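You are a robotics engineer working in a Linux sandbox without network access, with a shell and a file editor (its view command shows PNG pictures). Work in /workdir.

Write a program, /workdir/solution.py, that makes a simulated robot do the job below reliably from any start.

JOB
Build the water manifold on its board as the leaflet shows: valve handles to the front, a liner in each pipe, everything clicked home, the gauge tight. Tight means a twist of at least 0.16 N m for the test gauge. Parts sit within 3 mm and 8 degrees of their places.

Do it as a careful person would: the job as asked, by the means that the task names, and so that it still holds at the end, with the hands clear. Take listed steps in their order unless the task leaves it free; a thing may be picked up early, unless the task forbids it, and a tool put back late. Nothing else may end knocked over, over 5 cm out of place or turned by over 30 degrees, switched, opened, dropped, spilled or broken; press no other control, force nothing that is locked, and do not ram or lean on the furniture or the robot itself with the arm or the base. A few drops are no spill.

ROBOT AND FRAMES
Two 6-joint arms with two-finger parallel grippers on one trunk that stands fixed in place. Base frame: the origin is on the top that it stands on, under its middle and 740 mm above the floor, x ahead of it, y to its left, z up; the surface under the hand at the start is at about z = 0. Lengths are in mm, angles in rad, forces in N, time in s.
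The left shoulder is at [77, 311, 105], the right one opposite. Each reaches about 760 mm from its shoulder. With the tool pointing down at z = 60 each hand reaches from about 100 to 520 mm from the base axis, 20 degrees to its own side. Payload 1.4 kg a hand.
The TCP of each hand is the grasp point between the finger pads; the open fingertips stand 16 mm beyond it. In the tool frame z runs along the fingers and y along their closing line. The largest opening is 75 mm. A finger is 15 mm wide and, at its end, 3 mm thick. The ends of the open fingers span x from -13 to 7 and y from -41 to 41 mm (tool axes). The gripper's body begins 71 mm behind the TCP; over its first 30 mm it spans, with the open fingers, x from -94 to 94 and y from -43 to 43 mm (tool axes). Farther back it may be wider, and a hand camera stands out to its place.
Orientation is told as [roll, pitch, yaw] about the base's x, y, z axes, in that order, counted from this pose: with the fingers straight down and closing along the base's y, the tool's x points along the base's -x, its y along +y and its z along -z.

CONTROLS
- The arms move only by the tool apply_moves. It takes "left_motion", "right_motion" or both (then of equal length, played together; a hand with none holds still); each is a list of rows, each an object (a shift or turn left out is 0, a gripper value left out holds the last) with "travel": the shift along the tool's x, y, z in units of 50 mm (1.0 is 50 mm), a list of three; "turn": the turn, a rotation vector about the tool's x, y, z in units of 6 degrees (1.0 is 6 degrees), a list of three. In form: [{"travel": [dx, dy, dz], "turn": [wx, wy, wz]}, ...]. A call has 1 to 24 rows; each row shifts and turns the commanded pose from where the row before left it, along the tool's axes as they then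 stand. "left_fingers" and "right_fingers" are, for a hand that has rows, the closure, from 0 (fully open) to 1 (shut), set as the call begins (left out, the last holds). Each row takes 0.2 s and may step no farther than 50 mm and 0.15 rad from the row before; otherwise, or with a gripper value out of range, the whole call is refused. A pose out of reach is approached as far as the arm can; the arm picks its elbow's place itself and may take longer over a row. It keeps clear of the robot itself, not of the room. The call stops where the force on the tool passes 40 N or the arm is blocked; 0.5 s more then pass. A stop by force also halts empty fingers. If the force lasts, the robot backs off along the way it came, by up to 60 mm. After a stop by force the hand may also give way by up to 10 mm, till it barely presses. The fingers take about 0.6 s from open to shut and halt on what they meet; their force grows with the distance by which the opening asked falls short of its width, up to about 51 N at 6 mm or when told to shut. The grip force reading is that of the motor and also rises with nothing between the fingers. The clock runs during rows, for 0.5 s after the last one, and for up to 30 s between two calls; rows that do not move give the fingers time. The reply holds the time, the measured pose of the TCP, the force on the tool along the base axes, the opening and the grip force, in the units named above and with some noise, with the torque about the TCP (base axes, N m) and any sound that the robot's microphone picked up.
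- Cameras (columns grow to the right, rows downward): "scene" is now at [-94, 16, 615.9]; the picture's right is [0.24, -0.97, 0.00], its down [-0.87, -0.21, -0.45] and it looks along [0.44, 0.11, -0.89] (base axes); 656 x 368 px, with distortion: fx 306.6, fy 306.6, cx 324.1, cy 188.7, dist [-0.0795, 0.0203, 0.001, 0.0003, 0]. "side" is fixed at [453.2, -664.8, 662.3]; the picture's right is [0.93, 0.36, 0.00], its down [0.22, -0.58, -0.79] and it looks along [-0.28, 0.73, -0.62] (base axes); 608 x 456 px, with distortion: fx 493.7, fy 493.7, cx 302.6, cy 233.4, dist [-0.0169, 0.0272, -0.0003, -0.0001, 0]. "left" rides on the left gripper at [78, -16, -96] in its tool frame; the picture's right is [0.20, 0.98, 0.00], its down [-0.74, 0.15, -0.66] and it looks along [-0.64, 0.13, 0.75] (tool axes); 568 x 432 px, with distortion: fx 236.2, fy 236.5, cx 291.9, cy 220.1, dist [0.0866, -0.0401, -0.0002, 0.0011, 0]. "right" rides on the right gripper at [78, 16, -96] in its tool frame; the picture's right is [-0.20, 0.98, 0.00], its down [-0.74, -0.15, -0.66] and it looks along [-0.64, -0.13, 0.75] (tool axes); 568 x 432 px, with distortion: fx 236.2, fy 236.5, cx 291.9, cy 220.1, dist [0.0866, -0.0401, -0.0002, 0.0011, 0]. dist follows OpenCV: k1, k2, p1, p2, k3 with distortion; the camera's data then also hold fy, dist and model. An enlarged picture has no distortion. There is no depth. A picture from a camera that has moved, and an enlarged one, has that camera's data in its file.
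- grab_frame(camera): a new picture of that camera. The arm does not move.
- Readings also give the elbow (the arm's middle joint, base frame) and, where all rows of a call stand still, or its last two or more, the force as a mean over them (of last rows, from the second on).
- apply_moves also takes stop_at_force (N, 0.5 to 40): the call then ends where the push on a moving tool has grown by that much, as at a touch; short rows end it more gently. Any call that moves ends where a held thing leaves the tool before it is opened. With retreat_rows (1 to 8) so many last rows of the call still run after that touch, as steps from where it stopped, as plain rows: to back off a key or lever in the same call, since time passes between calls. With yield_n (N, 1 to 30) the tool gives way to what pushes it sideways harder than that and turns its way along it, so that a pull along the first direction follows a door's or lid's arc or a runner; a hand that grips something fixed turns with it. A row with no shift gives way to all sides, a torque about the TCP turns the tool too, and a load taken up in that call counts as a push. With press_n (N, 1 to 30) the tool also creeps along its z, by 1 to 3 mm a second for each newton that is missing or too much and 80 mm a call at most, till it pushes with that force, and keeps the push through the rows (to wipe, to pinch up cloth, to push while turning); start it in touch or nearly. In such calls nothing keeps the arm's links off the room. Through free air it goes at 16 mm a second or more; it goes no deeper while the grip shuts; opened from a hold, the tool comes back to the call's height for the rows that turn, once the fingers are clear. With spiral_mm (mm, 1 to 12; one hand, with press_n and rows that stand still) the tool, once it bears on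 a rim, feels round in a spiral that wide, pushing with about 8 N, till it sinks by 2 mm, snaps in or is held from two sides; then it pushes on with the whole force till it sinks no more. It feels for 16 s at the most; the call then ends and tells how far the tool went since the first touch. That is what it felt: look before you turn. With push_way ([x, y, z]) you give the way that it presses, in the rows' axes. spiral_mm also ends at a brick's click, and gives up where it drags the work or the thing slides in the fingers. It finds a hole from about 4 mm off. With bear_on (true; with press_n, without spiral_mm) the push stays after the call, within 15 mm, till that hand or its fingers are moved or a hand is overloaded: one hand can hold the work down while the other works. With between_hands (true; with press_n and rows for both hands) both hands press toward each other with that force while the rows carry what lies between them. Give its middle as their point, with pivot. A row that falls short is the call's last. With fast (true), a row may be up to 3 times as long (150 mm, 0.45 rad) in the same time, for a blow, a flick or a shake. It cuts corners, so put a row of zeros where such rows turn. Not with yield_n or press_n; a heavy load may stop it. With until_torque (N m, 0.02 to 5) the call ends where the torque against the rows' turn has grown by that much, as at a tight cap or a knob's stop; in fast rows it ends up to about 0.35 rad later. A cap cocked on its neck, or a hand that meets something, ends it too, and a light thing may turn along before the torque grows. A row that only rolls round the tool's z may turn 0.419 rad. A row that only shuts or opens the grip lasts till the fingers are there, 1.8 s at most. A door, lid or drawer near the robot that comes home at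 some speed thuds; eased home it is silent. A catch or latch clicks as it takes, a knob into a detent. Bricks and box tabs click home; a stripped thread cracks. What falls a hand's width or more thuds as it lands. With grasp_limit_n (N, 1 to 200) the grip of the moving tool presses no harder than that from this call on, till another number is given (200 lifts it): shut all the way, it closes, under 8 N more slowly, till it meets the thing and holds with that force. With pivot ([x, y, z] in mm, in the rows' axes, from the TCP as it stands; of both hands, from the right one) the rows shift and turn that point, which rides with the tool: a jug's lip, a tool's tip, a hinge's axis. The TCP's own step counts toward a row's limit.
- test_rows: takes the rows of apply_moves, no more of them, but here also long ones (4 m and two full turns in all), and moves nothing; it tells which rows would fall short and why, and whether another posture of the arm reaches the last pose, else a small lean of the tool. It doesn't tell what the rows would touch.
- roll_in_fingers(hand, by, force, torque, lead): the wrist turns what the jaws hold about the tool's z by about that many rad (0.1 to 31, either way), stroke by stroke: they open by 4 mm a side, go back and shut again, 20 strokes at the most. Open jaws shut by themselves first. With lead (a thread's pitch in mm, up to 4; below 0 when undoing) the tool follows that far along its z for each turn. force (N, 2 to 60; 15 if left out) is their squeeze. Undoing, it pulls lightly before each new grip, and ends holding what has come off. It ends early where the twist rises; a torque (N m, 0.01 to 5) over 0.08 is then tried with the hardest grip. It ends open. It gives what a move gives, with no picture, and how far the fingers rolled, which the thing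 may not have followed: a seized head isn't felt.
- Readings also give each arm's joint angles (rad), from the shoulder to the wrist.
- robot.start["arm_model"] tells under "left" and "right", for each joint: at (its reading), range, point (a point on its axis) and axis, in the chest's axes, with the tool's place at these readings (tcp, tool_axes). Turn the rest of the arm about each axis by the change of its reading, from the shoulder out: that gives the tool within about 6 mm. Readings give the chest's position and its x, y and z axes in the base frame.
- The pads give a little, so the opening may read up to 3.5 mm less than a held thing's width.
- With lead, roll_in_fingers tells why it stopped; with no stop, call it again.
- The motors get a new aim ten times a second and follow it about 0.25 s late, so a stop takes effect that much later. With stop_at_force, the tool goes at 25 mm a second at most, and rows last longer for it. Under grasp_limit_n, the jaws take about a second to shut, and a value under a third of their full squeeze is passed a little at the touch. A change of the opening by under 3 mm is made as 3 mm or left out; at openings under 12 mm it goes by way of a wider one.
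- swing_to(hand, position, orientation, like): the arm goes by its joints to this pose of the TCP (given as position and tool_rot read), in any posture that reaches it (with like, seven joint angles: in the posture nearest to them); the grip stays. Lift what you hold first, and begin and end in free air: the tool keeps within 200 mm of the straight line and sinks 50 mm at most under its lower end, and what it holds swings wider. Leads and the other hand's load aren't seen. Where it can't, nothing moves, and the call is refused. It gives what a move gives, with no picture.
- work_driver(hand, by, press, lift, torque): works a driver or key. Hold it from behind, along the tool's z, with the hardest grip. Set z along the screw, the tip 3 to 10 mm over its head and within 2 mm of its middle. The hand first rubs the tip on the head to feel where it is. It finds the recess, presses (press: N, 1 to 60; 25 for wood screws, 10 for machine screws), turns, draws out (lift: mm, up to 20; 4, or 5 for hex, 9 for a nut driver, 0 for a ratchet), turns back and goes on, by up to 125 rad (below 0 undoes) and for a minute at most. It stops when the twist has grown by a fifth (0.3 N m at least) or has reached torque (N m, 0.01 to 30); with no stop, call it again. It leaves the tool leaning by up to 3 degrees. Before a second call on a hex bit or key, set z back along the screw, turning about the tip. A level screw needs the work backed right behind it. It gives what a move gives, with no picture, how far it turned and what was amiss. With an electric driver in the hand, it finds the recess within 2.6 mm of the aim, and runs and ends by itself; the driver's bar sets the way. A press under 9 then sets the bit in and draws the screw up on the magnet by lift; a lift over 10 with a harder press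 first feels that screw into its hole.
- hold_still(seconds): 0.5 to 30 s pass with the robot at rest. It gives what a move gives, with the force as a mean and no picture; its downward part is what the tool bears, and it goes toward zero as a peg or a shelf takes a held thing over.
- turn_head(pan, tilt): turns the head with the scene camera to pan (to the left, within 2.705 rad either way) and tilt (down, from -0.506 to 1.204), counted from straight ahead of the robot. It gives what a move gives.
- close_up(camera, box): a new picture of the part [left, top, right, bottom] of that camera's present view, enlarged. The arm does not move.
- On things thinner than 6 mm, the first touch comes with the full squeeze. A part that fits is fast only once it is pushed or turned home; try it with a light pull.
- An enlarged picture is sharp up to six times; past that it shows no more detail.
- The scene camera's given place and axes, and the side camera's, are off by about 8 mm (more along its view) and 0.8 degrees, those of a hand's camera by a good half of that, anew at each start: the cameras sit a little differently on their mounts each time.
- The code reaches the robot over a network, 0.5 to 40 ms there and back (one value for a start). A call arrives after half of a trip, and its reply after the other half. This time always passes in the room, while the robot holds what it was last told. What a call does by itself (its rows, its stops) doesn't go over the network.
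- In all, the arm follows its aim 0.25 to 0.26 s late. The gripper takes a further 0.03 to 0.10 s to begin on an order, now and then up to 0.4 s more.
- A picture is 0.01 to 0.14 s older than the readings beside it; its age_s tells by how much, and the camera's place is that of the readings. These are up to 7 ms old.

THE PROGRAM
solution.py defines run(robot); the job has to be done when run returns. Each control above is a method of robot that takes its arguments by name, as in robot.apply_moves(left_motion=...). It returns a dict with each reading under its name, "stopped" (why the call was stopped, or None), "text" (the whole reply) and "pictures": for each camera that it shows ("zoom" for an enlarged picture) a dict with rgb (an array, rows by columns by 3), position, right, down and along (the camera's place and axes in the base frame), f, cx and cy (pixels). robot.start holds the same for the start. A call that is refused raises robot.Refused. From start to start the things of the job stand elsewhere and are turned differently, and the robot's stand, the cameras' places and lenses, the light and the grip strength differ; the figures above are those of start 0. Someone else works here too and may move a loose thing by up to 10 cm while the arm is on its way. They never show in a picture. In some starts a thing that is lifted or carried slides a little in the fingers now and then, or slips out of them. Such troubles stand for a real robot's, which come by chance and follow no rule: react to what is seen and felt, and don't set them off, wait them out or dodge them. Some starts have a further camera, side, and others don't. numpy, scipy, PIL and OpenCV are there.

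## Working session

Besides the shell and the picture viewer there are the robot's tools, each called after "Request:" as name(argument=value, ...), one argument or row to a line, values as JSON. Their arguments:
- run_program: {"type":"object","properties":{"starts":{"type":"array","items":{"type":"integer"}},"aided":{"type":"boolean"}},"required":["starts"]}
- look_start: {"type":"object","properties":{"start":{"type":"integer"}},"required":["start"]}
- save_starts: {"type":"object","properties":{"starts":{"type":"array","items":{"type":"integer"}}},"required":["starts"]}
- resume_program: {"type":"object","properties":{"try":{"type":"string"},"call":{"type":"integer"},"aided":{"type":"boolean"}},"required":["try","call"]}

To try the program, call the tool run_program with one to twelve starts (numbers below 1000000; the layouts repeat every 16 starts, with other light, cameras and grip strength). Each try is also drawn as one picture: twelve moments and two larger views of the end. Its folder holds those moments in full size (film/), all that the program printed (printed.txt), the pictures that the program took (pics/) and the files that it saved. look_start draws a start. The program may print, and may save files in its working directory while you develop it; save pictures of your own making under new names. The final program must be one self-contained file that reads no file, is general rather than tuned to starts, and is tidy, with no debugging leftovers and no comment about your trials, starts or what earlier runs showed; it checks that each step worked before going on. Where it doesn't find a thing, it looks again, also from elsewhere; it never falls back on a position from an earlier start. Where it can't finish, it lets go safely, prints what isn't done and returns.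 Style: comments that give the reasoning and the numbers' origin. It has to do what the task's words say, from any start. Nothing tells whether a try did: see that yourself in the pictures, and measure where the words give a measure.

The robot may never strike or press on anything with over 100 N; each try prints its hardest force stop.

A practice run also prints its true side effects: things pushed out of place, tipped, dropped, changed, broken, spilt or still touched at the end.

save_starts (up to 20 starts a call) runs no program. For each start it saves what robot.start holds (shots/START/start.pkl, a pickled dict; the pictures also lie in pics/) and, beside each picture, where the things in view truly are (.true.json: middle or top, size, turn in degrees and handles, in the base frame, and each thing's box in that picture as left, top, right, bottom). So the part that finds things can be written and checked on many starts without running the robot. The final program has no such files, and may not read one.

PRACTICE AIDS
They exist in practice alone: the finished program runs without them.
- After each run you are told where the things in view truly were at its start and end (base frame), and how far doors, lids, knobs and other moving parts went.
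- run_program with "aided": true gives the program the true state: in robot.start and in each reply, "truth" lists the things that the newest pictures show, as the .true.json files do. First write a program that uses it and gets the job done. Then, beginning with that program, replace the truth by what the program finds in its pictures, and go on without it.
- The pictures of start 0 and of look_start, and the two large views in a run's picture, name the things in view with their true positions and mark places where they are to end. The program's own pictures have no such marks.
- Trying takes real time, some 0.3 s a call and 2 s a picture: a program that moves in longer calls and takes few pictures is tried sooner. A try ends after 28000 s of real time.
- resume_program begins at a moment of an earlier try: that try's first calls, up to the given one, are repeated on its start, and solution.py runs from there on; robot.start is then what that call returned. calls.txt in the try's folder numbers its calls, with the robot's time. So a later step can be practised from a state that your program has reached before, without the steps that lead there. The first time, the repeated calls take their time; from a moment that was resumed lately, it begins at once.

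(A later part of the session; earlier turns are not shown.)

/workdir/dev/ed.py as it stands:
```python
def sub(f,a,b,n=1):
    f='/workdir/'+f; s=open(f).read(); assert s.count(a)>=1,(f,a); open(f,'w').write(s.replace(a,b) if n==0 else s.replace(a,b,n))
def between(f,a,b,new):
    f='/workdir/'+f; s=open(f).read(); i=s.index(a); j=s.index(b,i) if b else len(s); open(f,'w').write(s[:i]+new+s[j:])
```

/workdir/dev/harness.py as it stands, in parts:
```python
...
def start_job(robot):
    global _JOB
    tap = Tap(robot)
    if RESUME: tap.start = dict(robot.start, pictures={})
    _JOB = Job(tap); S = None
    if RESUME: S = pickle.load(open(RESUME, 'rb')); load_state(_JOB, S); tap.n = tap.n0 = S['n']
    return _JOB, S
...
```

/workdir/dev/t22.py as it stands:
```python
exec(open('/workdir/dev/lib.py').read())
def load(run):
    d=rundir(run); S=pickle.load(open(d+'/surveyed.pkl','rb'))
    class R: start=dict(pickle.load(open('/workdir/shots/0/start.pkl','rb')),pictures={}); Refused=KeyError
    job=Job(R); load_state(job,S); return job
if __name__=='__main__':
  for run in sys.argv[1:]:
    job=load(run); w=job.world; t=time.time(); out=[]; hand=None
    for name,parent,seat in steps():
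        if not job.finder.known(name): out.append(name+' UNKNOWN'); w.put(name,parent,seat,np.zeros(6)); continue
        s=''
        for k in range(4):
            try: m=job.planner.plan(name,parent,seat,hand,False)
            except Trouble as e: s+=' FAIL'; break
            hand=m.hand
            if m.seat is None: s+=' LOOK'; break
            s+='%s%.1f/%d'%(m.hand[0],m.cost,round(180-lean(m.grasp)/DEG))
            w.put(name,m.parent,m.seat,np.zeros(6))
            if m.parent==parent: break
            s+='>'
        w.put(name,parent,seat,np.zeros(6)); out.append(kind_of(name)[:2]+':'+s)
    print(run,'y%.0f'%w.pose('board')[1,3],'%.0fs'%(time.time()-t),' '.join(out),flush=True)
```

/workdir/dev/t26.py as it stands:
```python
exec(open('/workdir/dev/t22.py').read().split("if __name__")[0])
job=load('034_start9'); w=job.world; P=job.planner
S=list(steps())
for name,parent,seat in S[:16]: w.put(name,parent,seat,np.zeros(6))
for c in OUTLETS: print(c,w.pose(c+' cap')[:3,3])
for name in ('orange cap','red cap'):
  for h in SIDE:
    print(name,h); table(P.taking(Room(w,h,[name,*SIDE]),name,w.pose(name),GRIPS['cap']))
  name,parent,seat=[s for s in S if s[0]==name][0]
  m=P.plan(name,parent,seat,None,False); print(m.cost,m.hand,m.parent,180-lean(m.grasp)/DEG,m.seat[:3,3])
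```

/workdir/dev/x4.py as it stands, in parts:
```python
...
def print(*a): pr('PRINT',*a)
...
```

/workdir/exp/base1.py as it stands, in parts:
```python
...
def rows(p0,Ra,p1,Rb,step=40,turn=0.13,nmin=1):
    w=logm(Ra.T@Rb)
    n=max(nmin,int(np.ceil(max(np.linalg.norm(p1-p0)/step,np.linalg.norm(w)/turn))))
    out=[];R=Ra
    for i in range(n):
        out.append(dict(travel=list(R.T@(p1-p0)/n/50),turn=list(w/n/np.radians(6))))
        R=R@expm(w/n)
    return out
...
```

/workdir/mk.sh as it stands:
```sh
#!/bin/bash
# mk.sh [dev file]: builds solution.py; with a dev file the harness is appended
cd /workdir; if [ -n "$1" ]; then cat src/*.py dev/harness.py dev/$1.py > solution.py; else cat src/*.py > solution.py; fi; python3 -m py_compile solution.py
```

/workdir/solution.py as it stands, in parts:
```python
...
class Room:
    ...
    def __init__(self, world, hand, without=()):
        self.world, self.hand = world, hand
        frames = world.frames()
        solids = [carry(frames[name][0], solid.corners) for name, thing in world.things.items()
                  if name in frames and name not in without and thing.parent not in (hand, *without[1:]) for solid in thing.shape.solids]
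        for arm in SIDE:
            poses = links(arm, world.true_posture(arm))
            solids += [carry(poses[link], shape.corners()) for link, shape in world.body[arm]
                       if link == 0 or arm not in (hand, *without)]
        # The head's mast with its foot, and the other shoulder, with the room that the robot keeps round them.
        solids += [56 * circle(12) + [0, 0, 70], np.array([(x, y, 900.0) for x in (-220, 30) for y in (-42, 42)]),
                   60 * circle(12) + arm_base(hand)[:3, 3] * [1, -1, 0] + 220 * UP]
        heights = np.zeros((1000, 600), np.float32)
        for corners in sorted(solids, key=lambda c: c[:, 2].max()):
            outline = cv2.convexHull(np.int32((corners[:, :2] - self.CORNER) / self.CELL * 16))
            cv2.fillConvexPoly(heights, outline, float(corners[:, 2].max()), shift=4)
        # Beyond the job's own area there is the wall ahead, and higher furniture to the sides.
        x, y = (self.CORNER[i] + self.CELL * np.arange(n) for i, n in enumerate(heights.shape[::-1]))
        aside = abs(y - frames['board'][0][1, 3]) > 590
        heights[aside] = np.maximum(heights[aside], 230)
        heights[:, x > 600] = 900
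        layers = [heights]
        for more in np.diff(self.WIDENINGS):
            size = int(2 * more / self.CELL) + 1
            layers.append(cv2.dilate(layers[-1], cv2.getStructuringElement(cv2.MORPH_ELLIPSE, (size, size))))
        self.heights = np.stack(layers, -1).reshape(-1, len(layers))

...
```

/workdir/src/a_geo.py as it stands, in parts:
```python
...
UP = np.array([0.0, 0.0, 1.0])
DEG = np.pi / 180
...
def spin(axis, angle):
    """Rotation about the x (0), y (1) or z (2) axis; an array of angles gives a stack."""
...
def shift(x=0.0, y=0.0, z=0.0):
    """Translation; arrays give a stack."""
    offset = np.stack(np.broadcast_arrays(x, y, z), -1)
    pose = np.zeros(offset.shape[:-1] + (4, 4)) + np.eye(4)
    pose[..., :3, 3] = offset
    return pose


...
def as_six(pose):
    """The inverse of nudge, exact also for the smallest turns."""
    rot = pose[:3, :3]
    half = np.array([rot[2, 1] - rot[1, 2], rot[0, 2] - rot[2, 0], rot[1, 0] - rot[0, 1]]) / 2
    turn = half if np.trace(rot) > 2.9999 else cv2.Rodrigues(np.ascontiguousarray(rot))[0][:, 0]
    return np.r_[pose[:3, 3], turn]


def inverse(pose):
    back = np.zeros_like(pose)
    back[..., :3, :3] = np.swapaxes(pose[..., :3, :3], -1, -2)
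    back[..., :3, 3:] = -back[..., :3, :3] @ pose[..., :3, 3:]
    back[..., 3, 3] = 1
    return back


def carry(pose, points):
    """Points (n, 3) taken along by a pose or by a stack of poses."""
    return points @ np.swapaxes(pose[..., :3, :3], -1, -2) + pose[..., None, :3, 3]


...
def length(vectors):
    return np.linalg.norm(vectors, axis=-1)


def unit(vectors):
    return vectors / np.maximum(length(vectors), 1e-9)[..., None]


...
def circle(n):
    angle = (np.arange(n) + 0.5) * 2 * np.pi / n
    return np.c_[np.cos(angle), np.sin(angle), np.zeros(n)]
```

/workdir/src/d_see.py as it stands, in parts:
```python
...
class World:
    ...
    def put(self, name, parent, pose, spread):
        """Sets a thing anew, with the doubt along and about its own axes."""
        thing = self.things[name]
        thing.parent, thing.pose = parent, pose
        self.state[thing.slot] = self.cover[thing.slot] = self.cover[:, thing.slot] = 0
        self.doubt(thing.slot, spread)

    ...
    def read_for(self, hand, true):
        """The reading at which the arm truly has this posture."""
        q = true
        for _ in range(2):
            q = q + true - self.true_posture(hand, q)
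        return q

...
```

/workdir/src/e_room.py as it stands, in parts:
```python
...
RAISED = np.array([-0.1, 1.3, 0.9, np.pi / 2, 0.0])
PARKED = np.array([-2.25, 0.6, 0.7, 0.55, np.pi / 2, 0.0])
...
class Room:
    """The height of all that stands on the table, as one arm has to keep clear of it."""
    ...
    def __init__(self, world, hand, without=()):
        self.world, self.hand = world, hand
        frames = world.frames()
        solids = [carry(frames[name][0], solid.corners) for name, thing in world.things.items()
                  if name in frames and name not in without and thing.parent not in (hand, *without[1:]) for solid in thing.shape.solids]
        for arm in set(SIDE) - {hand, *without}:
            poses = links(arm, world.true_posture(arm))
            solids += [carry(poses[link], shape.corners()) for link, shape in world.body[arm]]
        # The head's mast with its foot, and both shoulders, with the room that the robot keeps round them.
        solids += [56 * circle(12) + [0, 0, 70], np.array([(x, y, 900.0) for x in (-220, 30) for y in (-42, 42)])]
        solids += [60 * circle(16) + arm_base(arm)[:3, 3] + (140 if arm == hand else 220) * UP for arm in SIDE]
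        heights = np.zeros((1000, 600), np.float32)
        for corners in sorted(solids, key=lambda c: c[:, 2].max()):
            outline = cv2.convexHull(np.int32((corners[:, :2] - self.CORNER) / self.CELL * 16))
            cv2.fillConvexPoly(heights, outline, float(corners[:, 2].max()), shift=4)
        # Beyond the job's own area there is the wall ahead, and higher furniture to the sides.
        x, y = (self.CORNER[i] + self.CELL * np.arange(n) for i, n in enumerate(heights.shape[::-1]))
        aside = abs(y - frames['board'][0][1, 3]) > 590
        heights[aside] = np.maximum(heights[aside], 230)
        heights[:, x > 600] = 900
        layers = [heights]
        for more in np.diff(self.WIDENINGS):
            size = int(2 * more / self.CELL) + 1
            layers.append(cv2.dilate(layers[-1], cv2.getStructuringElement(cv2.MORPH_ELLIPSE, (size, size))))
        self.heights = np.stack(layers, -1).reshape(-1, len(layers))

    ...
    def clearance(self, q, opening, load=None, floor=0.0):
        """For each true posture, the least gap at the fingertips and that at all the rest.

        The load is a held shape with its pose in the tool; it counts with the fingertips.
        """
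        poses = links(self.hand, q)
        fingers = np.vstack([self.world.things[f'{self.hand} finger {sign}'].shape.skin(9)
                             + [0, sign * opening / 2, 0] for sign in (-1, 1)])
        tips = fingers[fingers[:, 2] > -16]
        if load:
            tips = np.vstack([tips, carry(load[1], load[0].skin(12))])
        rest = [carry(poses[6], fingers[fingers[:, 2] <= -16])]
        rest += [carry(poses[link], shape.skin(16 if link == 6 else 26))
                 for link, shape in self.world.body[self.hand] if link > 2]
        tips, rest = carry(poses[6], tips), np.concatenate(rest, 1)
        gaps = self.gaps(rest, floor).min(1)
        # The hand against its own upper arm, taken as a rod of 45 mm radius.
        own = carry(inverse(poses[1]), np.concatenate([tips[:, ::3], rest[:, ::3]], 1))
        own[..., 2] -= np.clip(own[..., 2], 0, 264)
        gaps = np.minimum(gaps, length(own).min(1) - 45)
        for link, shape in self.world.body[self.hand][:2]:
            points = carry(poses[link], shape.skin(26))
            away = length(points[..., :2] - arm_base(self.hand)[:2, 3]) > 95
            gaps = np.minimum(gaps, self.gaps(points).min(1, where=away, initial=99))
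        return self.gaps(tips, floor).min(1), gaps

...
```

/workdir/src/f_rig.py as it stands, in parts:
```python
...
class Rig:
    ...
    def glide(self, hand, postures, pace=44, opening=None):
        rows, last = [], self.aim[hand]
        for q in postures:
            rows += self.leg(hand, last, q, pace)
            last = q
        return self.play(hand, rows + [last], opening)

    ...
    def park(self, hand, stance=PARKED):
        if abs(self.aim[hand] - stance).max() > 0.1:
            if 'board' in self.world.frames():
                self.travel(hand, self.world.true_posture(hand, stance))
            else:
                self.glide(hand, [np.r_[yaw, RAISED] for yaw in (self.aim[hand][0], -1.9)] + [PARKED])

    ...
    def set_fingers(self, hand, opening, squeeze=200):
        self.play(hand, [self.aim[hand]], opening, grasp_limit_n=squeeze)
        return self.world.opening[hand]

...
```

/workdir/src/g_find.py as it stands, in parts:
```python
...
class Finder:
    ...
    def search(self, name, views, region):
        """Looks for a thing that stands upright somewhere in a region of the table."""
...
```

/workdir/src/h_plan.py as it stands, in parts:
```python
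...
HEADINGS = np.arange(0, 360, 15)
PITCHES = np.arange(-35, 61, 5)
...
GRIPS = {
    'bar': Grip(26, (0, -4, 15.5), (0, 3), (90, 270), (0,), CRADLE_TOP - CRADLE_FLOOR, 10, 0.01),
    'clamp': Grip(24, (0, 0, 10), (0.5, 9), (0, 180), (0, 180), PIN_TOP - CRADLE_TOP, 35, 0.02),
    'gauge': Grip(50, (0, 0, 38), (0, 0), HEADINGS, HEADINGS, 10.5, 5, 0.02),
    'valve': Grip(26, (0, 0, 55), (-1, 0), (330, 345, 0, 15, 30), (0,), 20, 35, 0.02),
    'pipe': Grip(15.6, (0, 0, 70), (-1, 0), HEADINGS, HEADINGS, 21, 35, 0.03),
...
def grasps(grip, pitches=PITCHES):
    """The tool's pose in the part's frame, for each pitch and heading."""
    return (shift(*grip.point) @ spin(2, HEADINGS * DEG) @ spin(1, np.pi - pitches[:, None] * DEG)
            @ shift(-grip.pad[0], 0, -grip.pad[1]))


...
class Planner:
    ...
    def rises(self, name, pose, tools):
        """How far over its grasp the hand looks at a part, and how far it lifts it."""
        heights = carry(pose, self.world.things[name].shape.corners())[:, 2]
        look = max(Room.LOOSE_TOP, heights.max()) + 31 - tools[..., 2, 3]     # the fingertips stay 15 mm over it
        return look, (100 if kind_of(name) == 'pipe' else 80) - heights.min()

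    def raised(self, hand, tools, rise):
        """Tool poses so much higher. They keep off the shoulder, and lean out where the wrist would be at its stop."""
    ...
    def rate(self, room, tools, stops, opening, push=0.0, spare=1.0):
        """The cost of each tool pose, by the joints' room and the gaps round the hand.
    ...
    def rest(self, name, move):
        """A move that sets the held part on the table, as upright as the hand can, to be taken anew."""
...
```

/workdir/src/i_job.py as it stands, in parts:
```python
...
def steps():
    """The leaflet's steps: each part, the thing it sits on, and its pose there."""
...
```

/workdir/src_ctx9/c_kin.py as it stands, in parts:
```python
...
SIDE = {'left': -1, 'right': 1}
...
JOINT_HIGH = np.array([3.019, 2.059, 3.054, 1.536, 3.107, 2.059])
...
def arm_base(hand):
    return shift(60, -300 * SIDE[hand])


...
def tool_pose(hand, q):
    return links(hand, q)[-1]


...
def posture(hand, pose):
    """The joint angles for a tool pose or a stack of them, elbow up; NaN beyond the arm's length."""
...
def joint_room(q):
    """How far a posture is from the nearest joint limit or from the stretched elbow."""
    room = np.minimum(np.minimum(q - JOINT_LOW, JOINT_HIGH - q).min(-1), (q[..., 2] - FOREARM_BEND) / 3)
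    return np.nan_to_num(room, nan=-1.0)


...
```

```bash
cd /workdir; export OMP_NUM_THREADS=1; sed -i "s/^for c in OUTLETS: print/w.put('red cap','table',shift(108,-448),np.zeros(6))\nfor c in OUTLETS: print/" dev/t26.py; timeout 300 python3 dev/t26.py
```

```text
red [ 108. -448.    0.]
blue [ 238.946 -354.748    0.   ]
white [ 168.047 -443.055    0.002]
orange [ 133.168 -246.165    0.   ]
orange cap left
orange cap right
 -30  .   .   .   .   .   .   .   .   .   .   .   .   .   .   .   .   .   .   .   .   .   .  4.6  . 
8.631162996761795 right orange pipe 29.99999999999997 [ 0.   0.  63.3]
red cap left
red cap right
 -35  .   .   .   .   .   .   .   .   .   .   .  1.4 0.8 0.8 0.9  .   .   .   .   .   .   .   .   . 
 -30  .   .   .   .   .   .   .   .   .   .   .  1.4 0.8 0.8 0.8  .   .   .   .   .   .   .   .   . 
 -25 1.7  .   .   .   .   .   .   .   .   .   .  1.3 0.8 0.7 0.7 3.7  .   .   .   .   .  2.3  .   . 
 -20 1.1 1.2  .   .   .   .   .   .   .   .   .  1.4 0.8 0.7 0.6 0.9  .   .   .   .   .   .   .  1.7
 -15 0.7 1.0 1.7  .   .   .   .   .   .   .   .  1.5 0.7 0.7 0.6 0.6 0.9  .   .   .  1.6 1.1  .  1.1
 -10 0.5 0.7 1.2 1.4  .   .   .   .   .   .   .  1.4 0.7 0.6 0.6 0.5 0.5 0.5 0.8 0.6 1.2 0.9 1.1 0.9
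  -5 0.5 0.5 0.7 0.9  .   .   .   .   .   .   .  1.4 0.6 0.6 0.5 0.5 0.4 0.4 0.4  .   .   .  0.9 0.5
   0 0.4 0.5 0.6 0.7  .   .   .   .   .   .   .  1.2 0.6 0.5 0.4 0.4 0.4 0.3 1.4  .   .   .  1.0 0.4
   5 0.5 0.6 0.7 0.8  .   .   .   .   .   .   .  1.8 0.7 0.6 0.6 0.5 0.5 0.4  .   .   .   .  1.6 0.5
  10 0.7 0.7 0.8 1.4  .   .   .   .   .   .   .   .  0.8 0.7 0.7 0.6 0.5 0.5  .   .   .   .  1.7 0.6
  15 0.8 0.8 0.9  .   .   .   .   .   .   .   .   .  1.0 0.9 0.8 0.7 0.6 0.6  .   .   .   .  1.8 0.7
  20 0.9 1.0 1.1  .   .   .   .   .   .   .   .   .  2.6 1.0 0.9 0.8 0.8 0.6  .   .   .   .  2.0 0.8
  25 1.0 1.1  .   .   .   .   .   .   .   .   .   .   .  1.2 1.0 1.0 0.9 0.7  .   .   .   .  1.2 0.9
  30 1.1 1.3  .   .   .   .   .   .   .   .   .   .   .  1.8 1.1 1.1 1.0 0.9  .   .   .   .  1.3 1.1
  35 1.2 2.2  .   .   .   .   .   .   .   .   .   .   .   .  1.3 1.2 1.4 1.1  .   .   .   .  2.3 1.3
  40 1.3  .   .   .   .   .   .   .   .   .   .   .   .   .  2.0 2.2 2.3 3.0  .   .   .   .   .  1.6
  45 1.9  .   .   .   .   .   .   .   .   .   .   .   .   .   .   .   .   .   .   .   .   .   .  1.8
  50  .   .   .   .   .   .   .   .   .   .   .   .   .   .   .   .   .   .   .   .   .   .   .  2.5
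2.6654293460174614 right red pipe 20.0 [ 0.   0.  63.3]
```

```bash
cd /workdir; cat dev/x9.py; python3 - <<'E'
import pickle,collections,re
O=pickle.load(open('/workdir/runs/035_start9/rows.pkl','rb'))
for k,v in collections.Counter(re.sub(r'-?[\d.]+','#',o[3]) for o in O).most_common(8): print(v,k[:400])
E
```

```text
def run(robot):
    job,S=start_job(robot); rig,w=job.rig,job.world; rnd=np.random.default_rng(1); out=[]
    for h in SIDE: rig.park(h)
    home=np.array([0.0,0.0,1.3,1.2,np.pi/2,0])
    def test(h,q0,q1):
        T=tool_pose(h,np.linspace(q0,q1,25)); rows=[]
        for a,b in zip(T,T[1:]):
            s=as_six(inverse(a)@b); rows.append({'travel':(s[:3]/50).tolist(),'turn':(s[3:]/(6*DEG)).tolist()})
        try: t=robot.test_rows(**{h+'_motion':rows})['text']
        except robot.Refused as e: t='REFUSED '+str(e)
        out.append((h,q0,q1,t)); return t
    for h,centre,rr,n in (('right',(60,-300),(55,150),330),('left',(60,-300),(60,190),170),('left',(0,0),(70,170),100)):
        q0=np.r_[0.9 if h=='left' else 0,home[1:]]
        rig.glide(h,[np.r_[-1.9,RAISED],np.r_[0,RAISED],q0] if abs(rig.aim[h]-q0).max()>.1 else [q0]); k=0; t0=time.time()
        while k<n:
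            r,a=rnd.uniform(*rr),rnd.uniform(-1.3,1.3) if h=='right' or centre[0]==0 else rnd.uniform(-.5,1.5)
            T=shift(centre[0]+r*np.cos(a),centre[1]+r*np.sin(a),rnd.choice([18,18,60,100]))@spin(2,rnd.uniform(-np.pi,np.pi))@spin(1,np.pi-rnd.uniform(-35,55)*DEG)
            q=posture(h,T)
            if joint_room(q)<0.02 or abs(q[4]-np.pi/2)>1.1: continue
            t=test(h,q0,q); k+=1
            if k<4: pr(h,q,t)
        pr('done',h,time.time()-t0)
        if h=='right': rig.glide(h,[np.r_[0,RAISED],np.r_[-1.9,RAISED],PARKED])
    pickle.dump(out,open('rows.pkl','wb'))
247 every row is in reach
29 left hand would fall short: row # (row #: the arm would meet the robot's body; short by # mm and # rad; no clear posture reaches the last pose from here; it does with the tool turned by [#, #, #] rad about the base axes)
28 right hand would fall short: row #, #, #, #, #, # (row #: the arm would meet the robot's body; short by # mm and # rad; no clear posture reaches the last pose from here)
27 right hand would fall short: row #, #, #, # (row #: the arm would meet the robot's body; short by # mm and # rad; no clear posture reaches the last pose from here)
27 right hand would fall short: row #, #, # (row #: the arm would meet the robot's body; short by # mm and # rad; no clear posture reaches the last pose from here)
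25 right hand would fall short: row #, # (row #: the arm would meet the robot's body; short by # mm and # rad; no clear posture reaches the last pose from here; it does with the tool turned by [#, #, #] rad about the base axes)
24 right hand would fall short: row # (row #: the arm would meet the robot's body; short by # mm and # rad; no clear posture reaches the last pose from here; it does with the tool turned by [#, #, #] rad about the base axes)
20 right hand would fall short: row #, #, #, #, # (row #: the arm would meet the robot's body; short by # mm and # rad; no clear posture reaches the last pose from here)
```

```bash
cd /workdir; cat > dev/x10.py <<'E'
def run(robot):
    import re
    job,S=start_job(robot); rig,w=job.rig,job.world; out=[]
    for h in SIDE: rig.park(h)
    home=np.array([0.0,0.0,1.3,1.2,np.pi/2,0]); cap=shift(133,-246)
    for h in ('right','left'):
        q0=np.r_[1.0 if h=='left' else 0.5,home[1:]]
        rig.glide(h,[np.r_[-1.9,RAISED],np.r_[0,RAISED],q0]); rig.set_fingers(h,39)
        inward=unit((arm_base('right')[:3,3]-cap[:3,3]))
        G=cap@grasps(GRIPS['cap'])
        for i,p in enumerate(PITCHES):
            for j,hd in enumerate(HEADINGS):
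                T=G[i,j]; far=shift(*-20*inward)@T; q=posture(h,T); qa=posture(h,shift(*(-50*inward+40*UP))@T)
                if p%10 and h=='right' or joint_room(q)<0.01 or joint_room(qa)<0.0 or abs(q[4]-np.pi/2)>1.1 or h=='left' and p<35: continue
                Ts=list(tool_pose(h,np.linspace(q0,qa,9)))+[shift(*d*inward)@T for d in np.arange(-27,19,3)]; rows=[]
                for a,b in zip(Ts,Ts[1:]):
                    s=as_six(inverse(a)@b); rows.append({'travel':(s[:3]/50).tolist(),'turn':(s[3:]/(6*DEG)).tolist()})
                try: t=robot.test_rows(**{h+'_motion':rows})['text']
                except robot.Refused as e: t='REFUSED '+str(e)
                out.append((h,p,hd,T,t))
        if h=='right': rig.glide(h,[np.r_[0,RAISED],np.r_[-1.9,RAISED],PARKED])
    pickle.dump(out,open('rows.pkl','wb'))
E
./mk.sh x10
```

```text
(no output)
```

Request:
run_program(
  starts=[9],
  aided=true,
)

```text
start 9: the program ran to its end; ended at 45 s after 199 calls; force stops 0; side effects: none; picture: runs/036_start9/film.png
truly, at the start (base frame, mm): brass manifold bar middle [350.0, -65.0, 26.0], turned -97.0 degrees; pipe liner middle [285.0, -327.0, 18.0], turned -90.0 degrees; pipe liner middle [285.0, -369.0, 18.0], turned -90.0 degrees; pipe liner middle [285.0, -411.0, 18.0], turned -90.0 degrees; pipe liner middle [285.0, -453.0, 18.0], turned -90.0 degrees; saddle clamp middle [278.0, 261.0, 9.0], turned -107.0 degrees; saddle clamp middle [371.0, 218.0, 9.0], turned -89.0 degrees; test gauge middle [390.0, 365.0, 31.0], turned -90.0 degrees; red ball valve middle [281.0, 346.0, 33.0], turned -106.0 degrees; blue ball valve middle [210.0, 360.0, 33.0], turned -50.0 degrees; white ball valve middle [327.0, 159.0, 33.0], turned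 -87.0 degrees; orange ball valve middle [166.0, 263.0, 33.0], turned -62.0 degrees; red pipe length middle [360.0, -369.0, 48.0], turned -90.0 degrees; blue pipe length middle [360.0, -453.0, 48.0], turned -90.0 degrees; white pipe length middle [360.0, -327.0, 48.0], turned -90.0 degrees; orange pipe length middle [360.0, -411.0, 48.0], turned -90.0 degrees
truly, at the end (base frame, mm): brass manifold bar middle [350.0, -65.0, 26.0], turned -97.0 degrees; pipe liner middle [285.0, -327.0, 18.0], turned -90.0 degrees; pipe liner middle [285.0, -369.0, 18.0], turned -90.0 degrees; pipe liner middle [285.0, -411.0, 18.0], turned -90.0 degrees; pipe liner middle [285.0, -453.0, 18.0], turned -90.0 degrees; saddle clamp middle [278.0, 261.0, 9.0], turned -107.0 degrees; saddle clamp middle [371.0, 218.0, 9.0], turned -89.0 degrees; test gauge middle [390.0, 365.0, 31.0], turned -90.0 degrees; red ball valve middle [281.0, 346.0, 33.0], turned -106.0 degrees; blue ball valve middle [210.0, 360.0, 33.0], turned -50.0 degrees; white ball valve middle [327.0, 159.0, 33.0], turned -87.0 degrees; orange ball valve middle [166.0, 263.0, 33.0], turned -62.0 degrees; red pipe length middle [360.0, -369.0, 48.0], turned -90.0 degrees; blue pipe length middle [360.0, -453.0, 48.0], turned -90.0 degrees; white pipe length middle [360.0, -327.0, 48.0], turned -90.0 degrees; orange pipe length middle [360.0, -411.0, 48.0], turned -90.0 degrees
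```

```bash
cd /workdir; export OMP_NUM_THREADS=1; cat > dev/t27.py <<'E'
exec(open('/workdir/dev/t25.py').read().split("if __name__")[0])
O=pickle.load(open('/workdir/runs/036_start9/rows.pkl','rb')); D=np.arange(-27,19,3); inward=unit(np.array([60-133,-300+246,0.]))
R=[]
for h in SIDE:
    tab={}; room=Room(W,h,['x',*SIDE])
    for hh,p,hd,T,t in O:
        if hh!=h: continue
        m=re.search(r'\(row (\d+): ([^;]*)',t); k=int(m.group(1)) if m else 25
        s='  >>' if not m else ('  xx' if k<=9 else '%4d'%D[k-10]) if 'body' in m.group(2) else '   j'
        if m and k>9 and 'body' in m.group(2):
            q=posture(h,np.array([shift(*D[k-10]*inward)@T])); g=np.minimum(*room.clearance(q,39,None,-99))[0]; s+='/%-3d'%g; R.append((h,p,hd,q))
        tab[p,hd]=s
    hs=sorted({k[1] for k in tab},key=lambda a:(a+180-36)%360 if h=='right' else a); print(h,' '.join('%7d'%a for a in hs))
    for p in sorted({k[0] for k in tab}): print('%4d'%p,''.join('%-8s'%tab.get((p,a),'') for a in hs))
E
timeout 300 python3 dev/t27.py
```

```text
Traceback (most recent call last):
  File "/workdir/dev/t27.py", line 1, in <module>
    exec(open('/workdir/dev/t25.py').read().split("if __name__")[0])
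    ~~~~^^^^^^^^^^^^^^^^^^^^^^^^^^^^^^^^^^^^^^^^^^^^^^^^^^^^^^^^^^^^
  File "<string>", line 1
    exec(open('/workdir/dev/t22.py').read().split("
                                                  ^
SyntaxError: unterminated string literal (detected at line 1)
```

```bash
cd /workdir; export OMP_NUM_THREADS=1; sed -i "1s/.*/exec(open('\/workdir\/dev\/t25.py').read().rsplit('if __name__',1)[0])/" dev/t27.py; timeout 300 python3 dev/t27.py
```

```text
left     210     225     240     255     270     285     300     315     330     345
  35           -3/3    -3/-105  -3/-132  -9/-132 -18/-92 -27/-92  xx     -24/-148        
  40    3/5     0/5    -3/3    -3/-114  -9/-109 -18/-91  xx      xx      xx      xx    
  45    6/6     3/6     0/6    -3/-85  -3/-130 -18/-85  xx      xx      xx      xx    
  50    9/4     6/4     0/4    -3/4    -3/-84 -18/-84  xx      xx      xx      xx    
  55   12/-9    9/-9    3/-9    0/-9   -3/-9  -18/-84  xx      xx      xx      xx    
  60   12/-22   9/-22   3/-22   3/-22  -3/-22 -18/-22  xx      xx      xx      xx    
right     240     255     270     285     300     315     330     345       0      15      30      45      60      75      90     105     120     135     150     165     180     195
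 -30   xx      xx      xx     -21/-65 -12/-58   0/-78  >>      >>      >>      15/-126  -3/-11  -9/-13 -15/-7  -18/-4  -15/-1  -18/7    xx      xx      xx      xx      xx      xx    
 -20           xx      xx     -24/-61 -18/-52  -9/-52   3/-76  >>      >>       0/-11 -24/-11  xx      xx      xx     -18/-13 -15/5   -27/5    xx      xx      xx      xx            
 -10           xx      xx     -27/-49 -21/-50 -18/-50  -9/-50   3/-50  15/-130  -3/-22  xx      xx      xx      xx      -9/-23 -12/-50 -27/1    xx      xx      xx      xx            
   0                   xx      xx     -21/-51 -21/-50 -18/-51  -9/-50   0/-36  xx      xx      xx      xx      xx     -12/-51 -18/-50 -24/-50  xx      xx      xx                    
  10                           xx     -24/-39 -21/-53 -24/-53 -18/-53  -9/-38  xx      xx      xx      xx      xx     -18/-53 -21/-53 -21/-53 -24/-50  xx                            
  20                                  -21/-39 -21/-58  xx     -27/-58 -18/-58  xx      xx      xx      xx      xx     -24/-58 -24/-58 -21/-58 -24/-47                                
  30                                          -21/-64  xx      xx      xx      xx      xx      xx      xx      xx      xx     -24/-64 -21/-54                                        
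  40                                                           xx      xx      xx              xx      xx      xx      xx                                                            
```

```bash
cd /workdir; export OMP_NUM_THREADS=1; python3 - <<'E'
s=open('dev/t27.py').read()
s=s.replace("q=posture(h,np.array([shift(*D[k-10]*inward)@T])); g=np.minimum(*room.clearance(q,39,None,-99))[0]; s+='/%-3d'%g; R.append((h,p,hd,q))","pass")
s=s.replace("        tab[p,hd]=s","""        if 'x' not in s and 'j' not in s:
            DD=np.arange(-60,40); q=np.nan_to_num(posture(h,shift(*(DD[:,None]*inward).T)@T)); g=np.minimum(*room.clearance(q,39,None,-99)); s+='/%-3d'%DD[np.argmax(g<=0)]
        tab[p,hd]=s""")
open('dev/t27.py','w').write(s)
E
timeout 300 python3 dev/t27.py
```

```text
left     210     225     240     255     270     285     300     315     330     345
  35           -3/0    -3/-12  -3/-29  -9/-37 -18/-35 -27/-36  xx     -24/-60        
  40    3/11    0/11   -3/2    -3/-20  -9/-30 -18/-33  xx      xx      xx      xx    
  45    6/21    3/19    0/15   -3/-7   -3/-23 -18/-29  xx      xx      xx      xx    
  50    9/20    6/18    0/14   -3/6    -3/-13 -18/-24  xx      xx      xx      xx    
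  55   12/-60   9/-60   3/-60   0/-60  -3/-60 -18/-60  xx      xx      xx      xx    
  60   12/-60   9/-60   3/-60   3/-60  -3/-60 -18/-60  xx      xx      xx      xx    
right     240     255     270     285     300     315     330     345       0      15      30      45      60      75      90     105     120     135     150     165     180     195
 -30   xx      xx      xx     -21/-36 -12/-25   0/-10  >>/6    >>/6    >>/7    15/-1   -3/-19  -9/-26 -15/-24 -18/-22 -15/-16 -18/-9   xx      xx      xx      xx      xx      xx    
 -20           xx      xx     -24/-37 -18/-28  -9/-20   3/-2   >>/7    >>/-3    0/-18 -24/-33  xx      xx      xx     -18/-22 -15/-8  -27/-21  xx      xx      xx      xx            
 -10           xx      xx     -27/-36 -21/-29 -18/-25  -9/-15   3/3    15/-9   -3/-32  xx      xx      xx      xx      -9/-24 -12/-18 -27/-25  xx      xx      xx      xx            
   0                   xx      xx     -21/-31 -21/-29 -18/-23  -9/-12   0/-14  xx      xx      xx      xx      xx     -12/-24 -18/-27 -24/-29  xx      xx      xx                    
  10                           xx     -24/-32 -21/-29 -24/-33 -18/-27  -9/-15  xx      xx      xx      xx      xx     -18/-33 -21/-36 -21/-29 -24/-29  xx                            
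  20                                  -21/-29 -21/-31  xx     -27/-42 -18/-35  xx      xx      xx      xx      xx     -24/-45 -24/-40 -21/-29 -24/-28                                
  30                                          -21/-32  xx      xx      xx      xx      xx      xx      xx      xx      xx     -24/-40 -21/-27                                        
  40                                                           xx      xx      xx              xx      xx      xx      xx                                                            
```

```bash
cd /workdir; export OMP_NUM_THREADS=1; cat > /tmp/e2.py <<'E'
exec(open('/workdir/dev/ed.py').read())
sub('src/e_room.py',"""        # The head's mast with its foot, and both shoulders, with the room that the robot keeps round them.
        solids += [56 * circle(12) + [0, 0, 70], np.array([(x, y, 900.0) for x in (-220, 30) for y in (-42, 42)])]
        solids += [60 * circle(16) + arm_base(arm)[:3, 3] + (140 if arm == hand else 220) * UP for arm in SIDE]
""","""        # The head's mast with its foot, and the other shoulder, with the room that the robot keeps round them.
        solids += [56 * circle(12) + [0, 0, 70], np.array([(x, y, 900.0) for x in (-220, 30) for y in (-42, 42)]),
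                   70 * circle(12) + arm_base(hand)[:3, 3] * [1, -1, 0] + 220 * UP]
""")
between('src/e_room.py',"        # The hand against its own upper arm","        for link, shape in self.world.body[self.hand][:2]","""        # The hand against its own shoulder and upper arm, taken as rods with round ends.
        for pose, top, radius in ((poses[0], 100, 54), (poses[1], 264, 42)):
            own = carry(inverse(pose), np.concatenate([tips[:, ::3], rest[:, ::3]], 1))
            own[..., 2] -= np.clip(own[..., 2], 0, top)
            gaps = np.minimum(gaps, length(own).min(1) - radius)
""")
E
python3 /tmp/e2.py; timeout 300 python3 dev/t27.py;  timeout 300 python3 dev/t26.py | head -14
```

```text
left     210     225     240     255     270     285     300     315     330     345
  35           -3/-10  -3/-23  -3/-39  -9/-47 -18/-42 -27/-44  xx     -24/-60        
  40    3/0     0/1    -3/-12  -3/-28  -9/-40 -18/-41  xx      xx      xx      xx    
  45    6/11    3/11    0/-1   -3/-17  -3/-30 -18/-39  xx      xx      xx      xx    
  50    9/11    6/11    0/4    -3/-7   -3/-22 -18/-34  xx      xx      xx      xx    
  55   12/-60   9/-60   3/-60   0/-60  -3/-60 -18/-60  xx      xx      xx      xx    
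  60   12/-60   9/-60   3/-60   3/-60  -3/-60 -18/-60  xx      xx      xx      xx    
right     240     255     270     285     300     315     330     345       0      15      30      45      60      75      90     105     120     135     150     165     180     195
 -30   xx      xx      xx     -21/-27 -12/-1    0/8    >>/13   >>/14   >>/16   15/4    -3/-15  -9/-22 -15/-21 -18/-19 -15/-13 -18/2    xx      xx      xx      xx      xx      xx    
 -20           xx      xx     -24/-30 -18/-13  -9/4     3/12   >>/15   >>/14    0/-3  -24/-29  xx      xx      xx     -18/-13 -15/7   -27/-15  xx      xx      xx      xx            
 -10           xx      xx     -27/-32 -21/-23 -18/-3   -9/6     3/14   15/9    -3/-15  xx      xx      xx      xx      -9/-15 -12/-12 -27/-22  xx      xx      xx      xx            
   0                   xx      xx     -21/-28 -21/-16 -18/-2   -9/3     0/2    xx      xx      xx      xx      xx     -12/-13 -18/-24 -24/-25  xx      xx      xx                    
  10                           xx     -24/-29 -21/-24 -24/-14 -18/-8   -9/-3   xx      xx      xx      xx      xx     -18/-30 -21/-32 -21/-25 -24/-23  xx                            
  20                                  -21/-26 -21/-28  xx     -27/-19 -18/-19  xx      xx      xx      xx      xx     -24/-42 -24/-37 -21/-26 -24/-22                                
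  30                                          -21/-29  xx      xx      xx      xx      xx      xx      xx      xx      xx     -24/-36 -21/-23                                        
  40                                                           xx      xx      xx              xx      xx      xx      xx                                                            
red [ 108. -448.    0.]
blue [ 238.946 -354.748    0.   ]
white [ 168.047 -443.055    0.002]
orange [ 133.168 -246.165    0.   ]
orange cap left
orange cap right
 -35  .   .   .   .   .   .   .   .   .   .   .   .   .   .   .   .   .   .   .   .   .  2.1  .   . 
 -30  .   .   .   .   .   .   .   .   .   .   .   .   .   .   .   .   .   .   .   .   .   .  4.1  . 
6.213197340000651 right orange pipe 35.0 [ 0.   0.  63.3]
red cap left
red cap right
 -35  .   .   .   .  5.1  .   .   .   .   .   .  0.9 0.8 0.8 0.9  .   .   .   .   .   .   .   .   . 
 -30  .   .   .   .  3.9  .   .   .   .   .   .  0.9 0.8 0.8 0.8  .   .   .   .   .   .   .   .   . 
 -25 1.7  .   .   .   .   .   .   .   .   .   .  1.0 0.8 0.7 0.7 3.7  .   .   .   .   .  2.3  .   . 
```

```bash
cd /workdir; export OMP_NUM_THREADS=1; cat > /tmp/e3.py <<'E'
exec(open('/workdir/dev/ed.py').read())
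between('src/e_room.py',"        # The hand against its own shoulder","        for link, shape in self.world.body[self.hand][:2]","""        # The hand against its own shoulder and upper arm, taken as rods with round ends.
        near = length(poses[6][:, :2, 3] - arm_base(self.hand)[:2, 3]) < 260
        for pose, top, radius in ((poses[0], 100, 56), (poses[1], 264, 42)):
            own = carry(inverse(pose[near]), np.concatenate([tips[near], rest[near]], 1))
            own[..., 2] -= np.clip(own[..., 2], 0, top)
            gaps[near] = np.minimum(gaps[near], length(own).min(1) - radius)
""")
E
python3 /tmp/e3.py; timeout 300 python3 dev/t27.py | tail -9; cat > dev/t28.py <<'E'
exec(open('/workdir/dev/t22.py').read().split("if __name__")[0])
job=load('034_start9'); w=job.world; P=job.planner
S=list(steps())
for name,parent,seat in S[:16]: w.put(name,parent,seat,np.zeros(6))
name='orange cap'; h='right'; room=Room(w,h,[name,*SIDE]); G=w.pose(name)@grasps(GRIPS['cap'])
for p in (-35,-30,-25,-20,-15,-10,-5):
  for hd in (315,330,345,0):
    T=G[list(PITCHES).index(p),hd//15]; look,lift=P.rises(name,w.pose(name),T); s=''
    for rise,floor in [(3, 0), (25, 0), (look, 66), (lift, 66)]:
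        q=posture(h,P.raised(h,T,rise) if floor else shift(z=rise)@T); a,b=room.clearance(q[None],39,None,floor); s+=' | %5.2f %4.0f %4.0f'%(joint_room(w.read_for(h,q)),a[0],b[0])
    print(p,hd,s)
E
python3 dev/t28.py
```

```text
right     240     255     270     285     300     315     330     345       0      15      30      45      60      75      90     105     120     135     150     165     180     195
 -30   xx      xx      xx     -21/-31 -12/-22   0/-6   >>/10   >>/10   >>/13   15/-8   -3/-25  -9/-29 -15/-31 -18/-34 -15/-22 -18/-2   xx      xx      xx      xx      xx      xx    
 -20           xx      xx     -24/-31 -18/-24  -9/-16   3/-1   >>/11   >>/12    0/-14 -24/-40  xx      xx      xx     -18/-15 -15/-4  -27/-17  xx      xx      xx      xx            
 -10           xx      xx     -27/-35 -21/-24 -18/-22  -9/-14   3/5    15/3    -3/-24  xx      xx      xx      xx      -9/-18 -12/-15 -27/-22  xx      xx      xx      xx            
   0                   xx      xx     -21/-28 -21/-25 -18/-23  -9/-11   0/-3   xx      xx      xx      xx      xx     -12/-16 -18/-24 -24/-25  xx      xx      xx                    
  10                           xx     -24/-29 -21/-27 -24/-33 -18/-28  -9/-12  xx      xx      xx      xx      xx     -18/-30 -21/-32 -21/-25 -24/-27  xx                            
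  20                                  -21/-28 -21/-28  xx     -27/-42 -18/-32  xx      xx      xx      xx      xx     -24/-42 -24/-37 -21/-26 -24/-29                                
  30                                          -21/-29  xx      xx      xx      xx      xx      xx      xx      xx      xx     -24/-36 -21/-26                                        
  40                                                           xx      xx      xx              xx      xx      xx      xx                                                            
-35 315  |  0.40   11   -1 |  0.28   25   -6 |  0.14   16   15 |  0.13   21   15
-35 330  |  0.38   11   -1 |  0.27   25    9 |  0.11   14    7 |  0.10   20    7
-35 345  |  0.35   11  -47 |  0.25   28  -25 |  0.09   14  -44 |  0.08   19  -36
-35 0  |  0.33   11  -43 |  0.23   28  -21 |  0.08   14  -80 |  0.07   15  -76
-30 315  |  0.41   11   -6 |  0.29   28  -10 |  0.16   16   11 |  0.14   21   11
-30 330  |  0.39   11    5 |  0.28   28    6 |  0.13   15    5 |  0.12   20    5
-30 345  |  0.38   11  -37 |  0.27   28  -15 |  0.11   14  -42 |  0.10   20  -34
-30 0  |  0.36   11  -33 |  0.26   28  -11 |  0.10   14  -77 |  0.09   15  -73
-25 315  |  0.41   11  -11 |  0.30   28  -14 |  0.18   15    7 |  0.16   21    7
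-25 330  |  0.41   11    4 |  0.30   28    1 |  0.15   15    1 |  0.14   21    1
-25 345  |  0.40   11  -27 |  0.29   28   -5 |  0.13   15  -40 |  0.12   20  -32
-25 0  |  0.39   11  -23 |  0.28   28   -1 |  0.12   14  -75 |  0.11   15  -67
-20 315  |  0.42   11  -15 |  0.30   28  -17 |  0.20   15    7 |  0.17   21    7
-20 330  |  0.42   11   -2 |  0.31   28   -4 |  0.17   15    3 |  0.15   21  -30
-20 345  |  0.42   11  -17 |  0.31   28    5 |  0.15   15  -10 |  0.14   21   -2
-20 0  |  0.41   11  -13 |  0.30   28    7 |  0.14   15  -72 |  0.13   15  -64
-15 315  |  0.42   11  -18 |  0.31   28  -20 |  0.22   15    7 |  0.19   21    7
-15 330  |  0.43   11   -7 |  0.32   28   -8 |  0.20   15    1 |  0.18   21  -30
-15 345  |  0.43   11   -8 |  0.32   28    7 |  0.18   15  -42 |  0.16   21  -35
-15 0  |  0.43   11   -4 |  0.32   28    7 |  0.17   15  -69 |  0.15   11  -62
-10 315  |  0.41   11  -20 |  0.30   28  -22 |  0.23   15   11 |  0.21   21    7
-10 330  |  0.43   11  -12 |  0.32   28  -13 |  0.22   15    1 |  0.20   21    1
-10 345  |  0.44   11    1 |  0.33   28    2 |  0.22   15  -37 |  0.19   21  -31
-10 0  |  0.45   11    2 |  0.34   28   10 |  0.21   15  -64 |  0.18   15  -58
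-5 315  |  0.41   11  -22 |  0.30   28  -23 |  0.24   16    7 |  0.22   21    7
-5 330  |  0.43   11  -17 |  0.33   28  -18 |  0.25   16    5 |  0.22   21    3
-5 345  |  0.45   11   -3 |  0.34   28   -4 |  0.25   16  -33 |  0.22   21  -26
-5 0  |  0.46   11    0 |  0.35   28    9 |  0.25   15  -58 |  0.22   15  -52
```

```bash
cd /workdir; export OMP_NUM_THREADS=1; cat > /tmp/e4.py <<'E'
exec(open('/workdir/dev/ed.py').read())
between('src/h_plan.py','    def raised(','    def rate(','''    def raised(self, hand, tools, rise):
        """Tool poses so much higher, leaning outward where the wrist would else be at its stop."""
        poses = shift(z=rise) @ tools
        wrist = self.world.read_for(hand, np.nan_to_num(posture(hand, poses), nan=1.0))[..., 3]
        out = poses[..., :2, 3] - arm_base(hand)[:2, 3]
        yaw = np.arctan2(out[..., 1], out[..., 0])
        turn = spin(2, yaw) @ spin(1, -np.clip(wrist + 0.16 - JOINT_HIGH[3], 0, 0.25)) @ spin(2, -yaw)
        poses[..., :3, :3] = (turn @ poses)[..., :3, :3]
        return poses

''')
E
python3 /tmp/e4.py; python3 dev/t28.py; sed -i "s/in S\[:16\]/in S[:int(sys.argv[1])]/" dev/t28.py; echo; python3 dev/t28.py 0 | awk '{print $1,$2,$6,$10,$14,$18}' | paste - - - -
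```

```text
-35 315  |  0.40   11   -1 |  0.28   25   -6 |  0.06   14   -1 |  0.04   19   -0
-35 330  |  0.38   11   -1 |  0.27   25    9 |  0.06   14    8 |  0.04   19    9
-35 345  |  0.35   11  -47 |  0.25   28  -25 |  0.06   14   10 |  0.04   19   10
-35 0  |  0.33   11  -43 |  0.23   28  -21 |  0.05   14    7 |  0.03   20    8
-30 315  |  0.41   11   -6 |  0.29   28  -10 |  0.07   14   -2 |  0.05   19   -1
-30 330  |  0.39   11    5 |  0.28   28    6 |  0.08   14    7 |  0.05   19    8
-30 345  |  0.38   11  -37 |  0.27   28  -15 |  0.07   14   10 |  0.05   19    9
-30 0  |  0.36   11  -33 |  0.26   28  -11 |  0.07   14   10 |  0.05   20    9
-25 315  |  0.41   11  -11 |  0.30   28  -14 |  0.08   14   -2 |  0.06   19   -1
-25 330  |  0.41   11    4 |  0.30   28    1 |  0.09   14    6 |  0.07   19    7
-25 345  |  0.40   11  -27 |  0.29   28   -5 |  0.09   14    9 |  0.07   20    9
-25 0  |  0.39   11  -23 |  0.28   28   -1 |  0.09   14   11 |  0.07   20   11
-20 315  |  0.42   11  -15 |  0.30   28  -17 |  0.09   14   -2 |  0.07   19   -0
-20 330  |  0.42   11   -2 |  0.31   28   -4 |  0.10   14    5 |  0.08   20    7
-20 345  |  0.42   11  -17 |  0.31   28    5 |  0.10   14    8 |  0.08   20    8
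-20 0  |  0.41   11  -13 |  0.30   28    7 |  0.10   14   11 |  0.09   20   11
-15 315  |  0.42   11  -18 |  0.31   28  -20 |  0.10   14   -2 |  0.08   19    0
-15 330  |  0.43   11   -7 |  0.32   28   -8 |  0.11   14    4 |  0.09   20    6
-15 345  |  0.43   11   -8 |  0.32   28    7 |  0.12   14    7 |  0.10   20    7
-15 0  |  0.43   11   -4 |  0.32   28    7 |  0.12   15   11 |  0.10   21   11
-10 315  |  0.41   11  -20 |  0.30   28  -22 |  0.11   14   -1 |  0.09   20    1
-10 330  |  0.43   11  -12 |  0.32   28  -13 |  0.12   15    3 |  0.10   20    4
-10 345  |  0.44   11    1 |  0.33   28    2 |  0.13   15    6 |  0.11   21    7
-10 0  |  0.45   11    2 |  0.34   28   10 |  0.13   15   11 |  0.12   21   10
-5 315  |  0.41   11  -22 |  0.30   28  -23 |  0.11   14   -0 |  0.09   20    2
-5 330  |  0.43   11  -17 |  0.33   28  -18 |  0.13   15    2 |  0.11   21    3
-5 345  |  0.45   11   -3 |  0.34   28   -4 |  0.14   15    5 |  0.12   21    6
-5 0  |  0.46   11    0 |  0.35   28    9 |  0.15   16   10 |  0.13   21   10

-35 315 -1 -6 -1 -0	-35 330 -1 9 8 9	-35 345 -26 -4 10 10	-35 0 -35 -13 8 8
-30 315 -6 -10 -2 -1	-30 330 5 6 7 8	-30 345 -19 3 10 9	-30 0 -26 -4 10 9
-25 315 -11 -14 -2 -1	-25 330 4 1 6 7	-25 345 -11 7 9 9	-25 0 -18 4 11 11
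-20 315 -15 -17 -2 -0	-20 330 -2 -4 5 7	-20 345 -4 11 8 8	-20 0 -1 9 12 11
-15 315 -18 -20 -2 0	-15 330 -7 -8 4 6	-15 345 3 7 7 7	-15 0 5 9 11 11
-10 315 -20 -22 -1 1	-10 330 -12 -13 3 4	-10 345 2 2 6 7	-10 0 2 10 11 10
-5 315 -22 -23 -0 2	-5 330 -17 -18 2 3	-5 345 -3 -4 5 6	-5 0 0 9 10 10
```

```bash
cd /workdir; export OMP_NUM_THREADS=1; sed -i 's/((poses\[0\], 100, 56), (poses\[1\], 264, 42))/((poses[0], 100, 52), (poses[1], 264, 40))/' src/e_room.py; timeout 300 python3 dev/t26.py | head -18; cat > dev/t29.py <<'E'
exec(open('/workdir/dev/t22.py').read().split("if __name__")[0])
job=load('034_start9'); w=job.world; P=job.planner
for h in SIDE:
  room=Room(w,h,['x',*SIDE])
  for r,z,p in ((170,150,0),(180,130,0),(190,150,0),(180,160,10),(170,120,-10)):
    q=posture(h,arm_base(h)@shift(r,0,z)@spin(1,np.pi-p*DEG)); Q=np.array([np.r_[y,q[1:]] for y in (-1.1,-.2,.7)])
    print(h,r,z,p,q,joint_room(q).round(2),np.minimum(*room.clearance(Q,75,None,66)))
E
python3 dev/t29.py
```

```text
red [ 108. -448.    0.]
blue [ 238.946 -354.748    0.   ]
white [ 168.047 -443.055    0.002]
orange [ 133.168 -246.165    0.   ]
orange cap left
orange cap right
 -30  .   .   .   .   .   .   .   .   .   .   .   .   .   .   .   .   .   .   .   .   .   .  3.2  . 
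  -5 2.2  .   .   .   .   .   .   .   .   .   .   .   .   .   .   .   .   .   .   .   .   .   .   . 
7.186801023588162 right orange pipe 29.99999999999997 [ 0.   0.  63.3]
red cap left
red cap right
 -35  .   .   .   .   .   .   .   .   .   .   .  1.0 0.8 0.8 0.9  .   .   .   .   .   .   .   .   . 
 -30  .   .   .   .   .   .   .   .   .   .   .  1.0 0.8 0.8 0.8  .   .   .   .   .   .   .   .   . 
 -25 1.7  .   .   .   .   .   .   .   .   .   .  1.0 0.8 0.7 0.7 2.8  .   .   .   .   .  2.3  .   . 
 -20 1.1 1.2  .   .   .   .   .   .   .   .   .  1.0 0.8 0.7 0.7 0.7  .   .   .   .   .   .   .  1.7
 -15 0.7 1.0 1.7  .   .   .   .   .   .   .   .  0.9 0.7 0.7 0.6 0.6 0.9  .   .   .  1.6 1.3  .  1.1
 -10 0.5 0.7 1.2 1.4  .   .   .   .   .   .   .  0.9 0.7 0.6 0.6 0.5 0.5 0.5 0.7 1.3 0.8 1.8 1.0 0.9
  -5 0.5 0.5 0.7 0.9  .   .   .   .   .   .   .  0.8 0.6 0.6 0.5 0.5 0.4 0.4 0.3  .   .   .  0.6 0.5
left 170 150 0 [-0.    -0.217  1.918  1.44   1.571  0.   ] 0.1 [-24.  28.  28.]
left 180 130 0 [-0.    -0.184  1.972  1.353  1.571  0.   ] 0.18 [-47.75  28.    28.  ]
left 190 150 0 [-0.    -0.141  1.857  1.426  1.571  0.   ] 0.11 [-39.  28.  28.]
left 180 160 10 [-0.    -0.331  1.944  1.354  1.571  0.   ] 0.18 [-2.409 28.    28.   ]
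left 170 120 -10 [-0.    -0.062  1.951  1.428  1.571  0.   ] 0.11 [-70.276  27.878  27.878]
right 170 150 0 [ 0.    -0.217  1.918  1.44   1.571 -0.   ] 0.1 [28. 28. 28.]
right 180 130 0 [ 0.    -0.184  1.972  1.353  1.571 -0.   ] 0.18 [28. 28. 28.]
right 190 150 0 [ 0.    -0.141  1.857  1.426  1.571 -0.   ] 0.11 [28. 28. 28.]
right 180 160 10 [ 0.    -0.331  1.944  1.354  1.571 -0.   ] 0.18 [28. 28. 28.]
right 170 120 -10 [ 0.    -0.062  1.951  1.428  1.571 -0.   ] 0.11 [21.    27.878 27.878]
```

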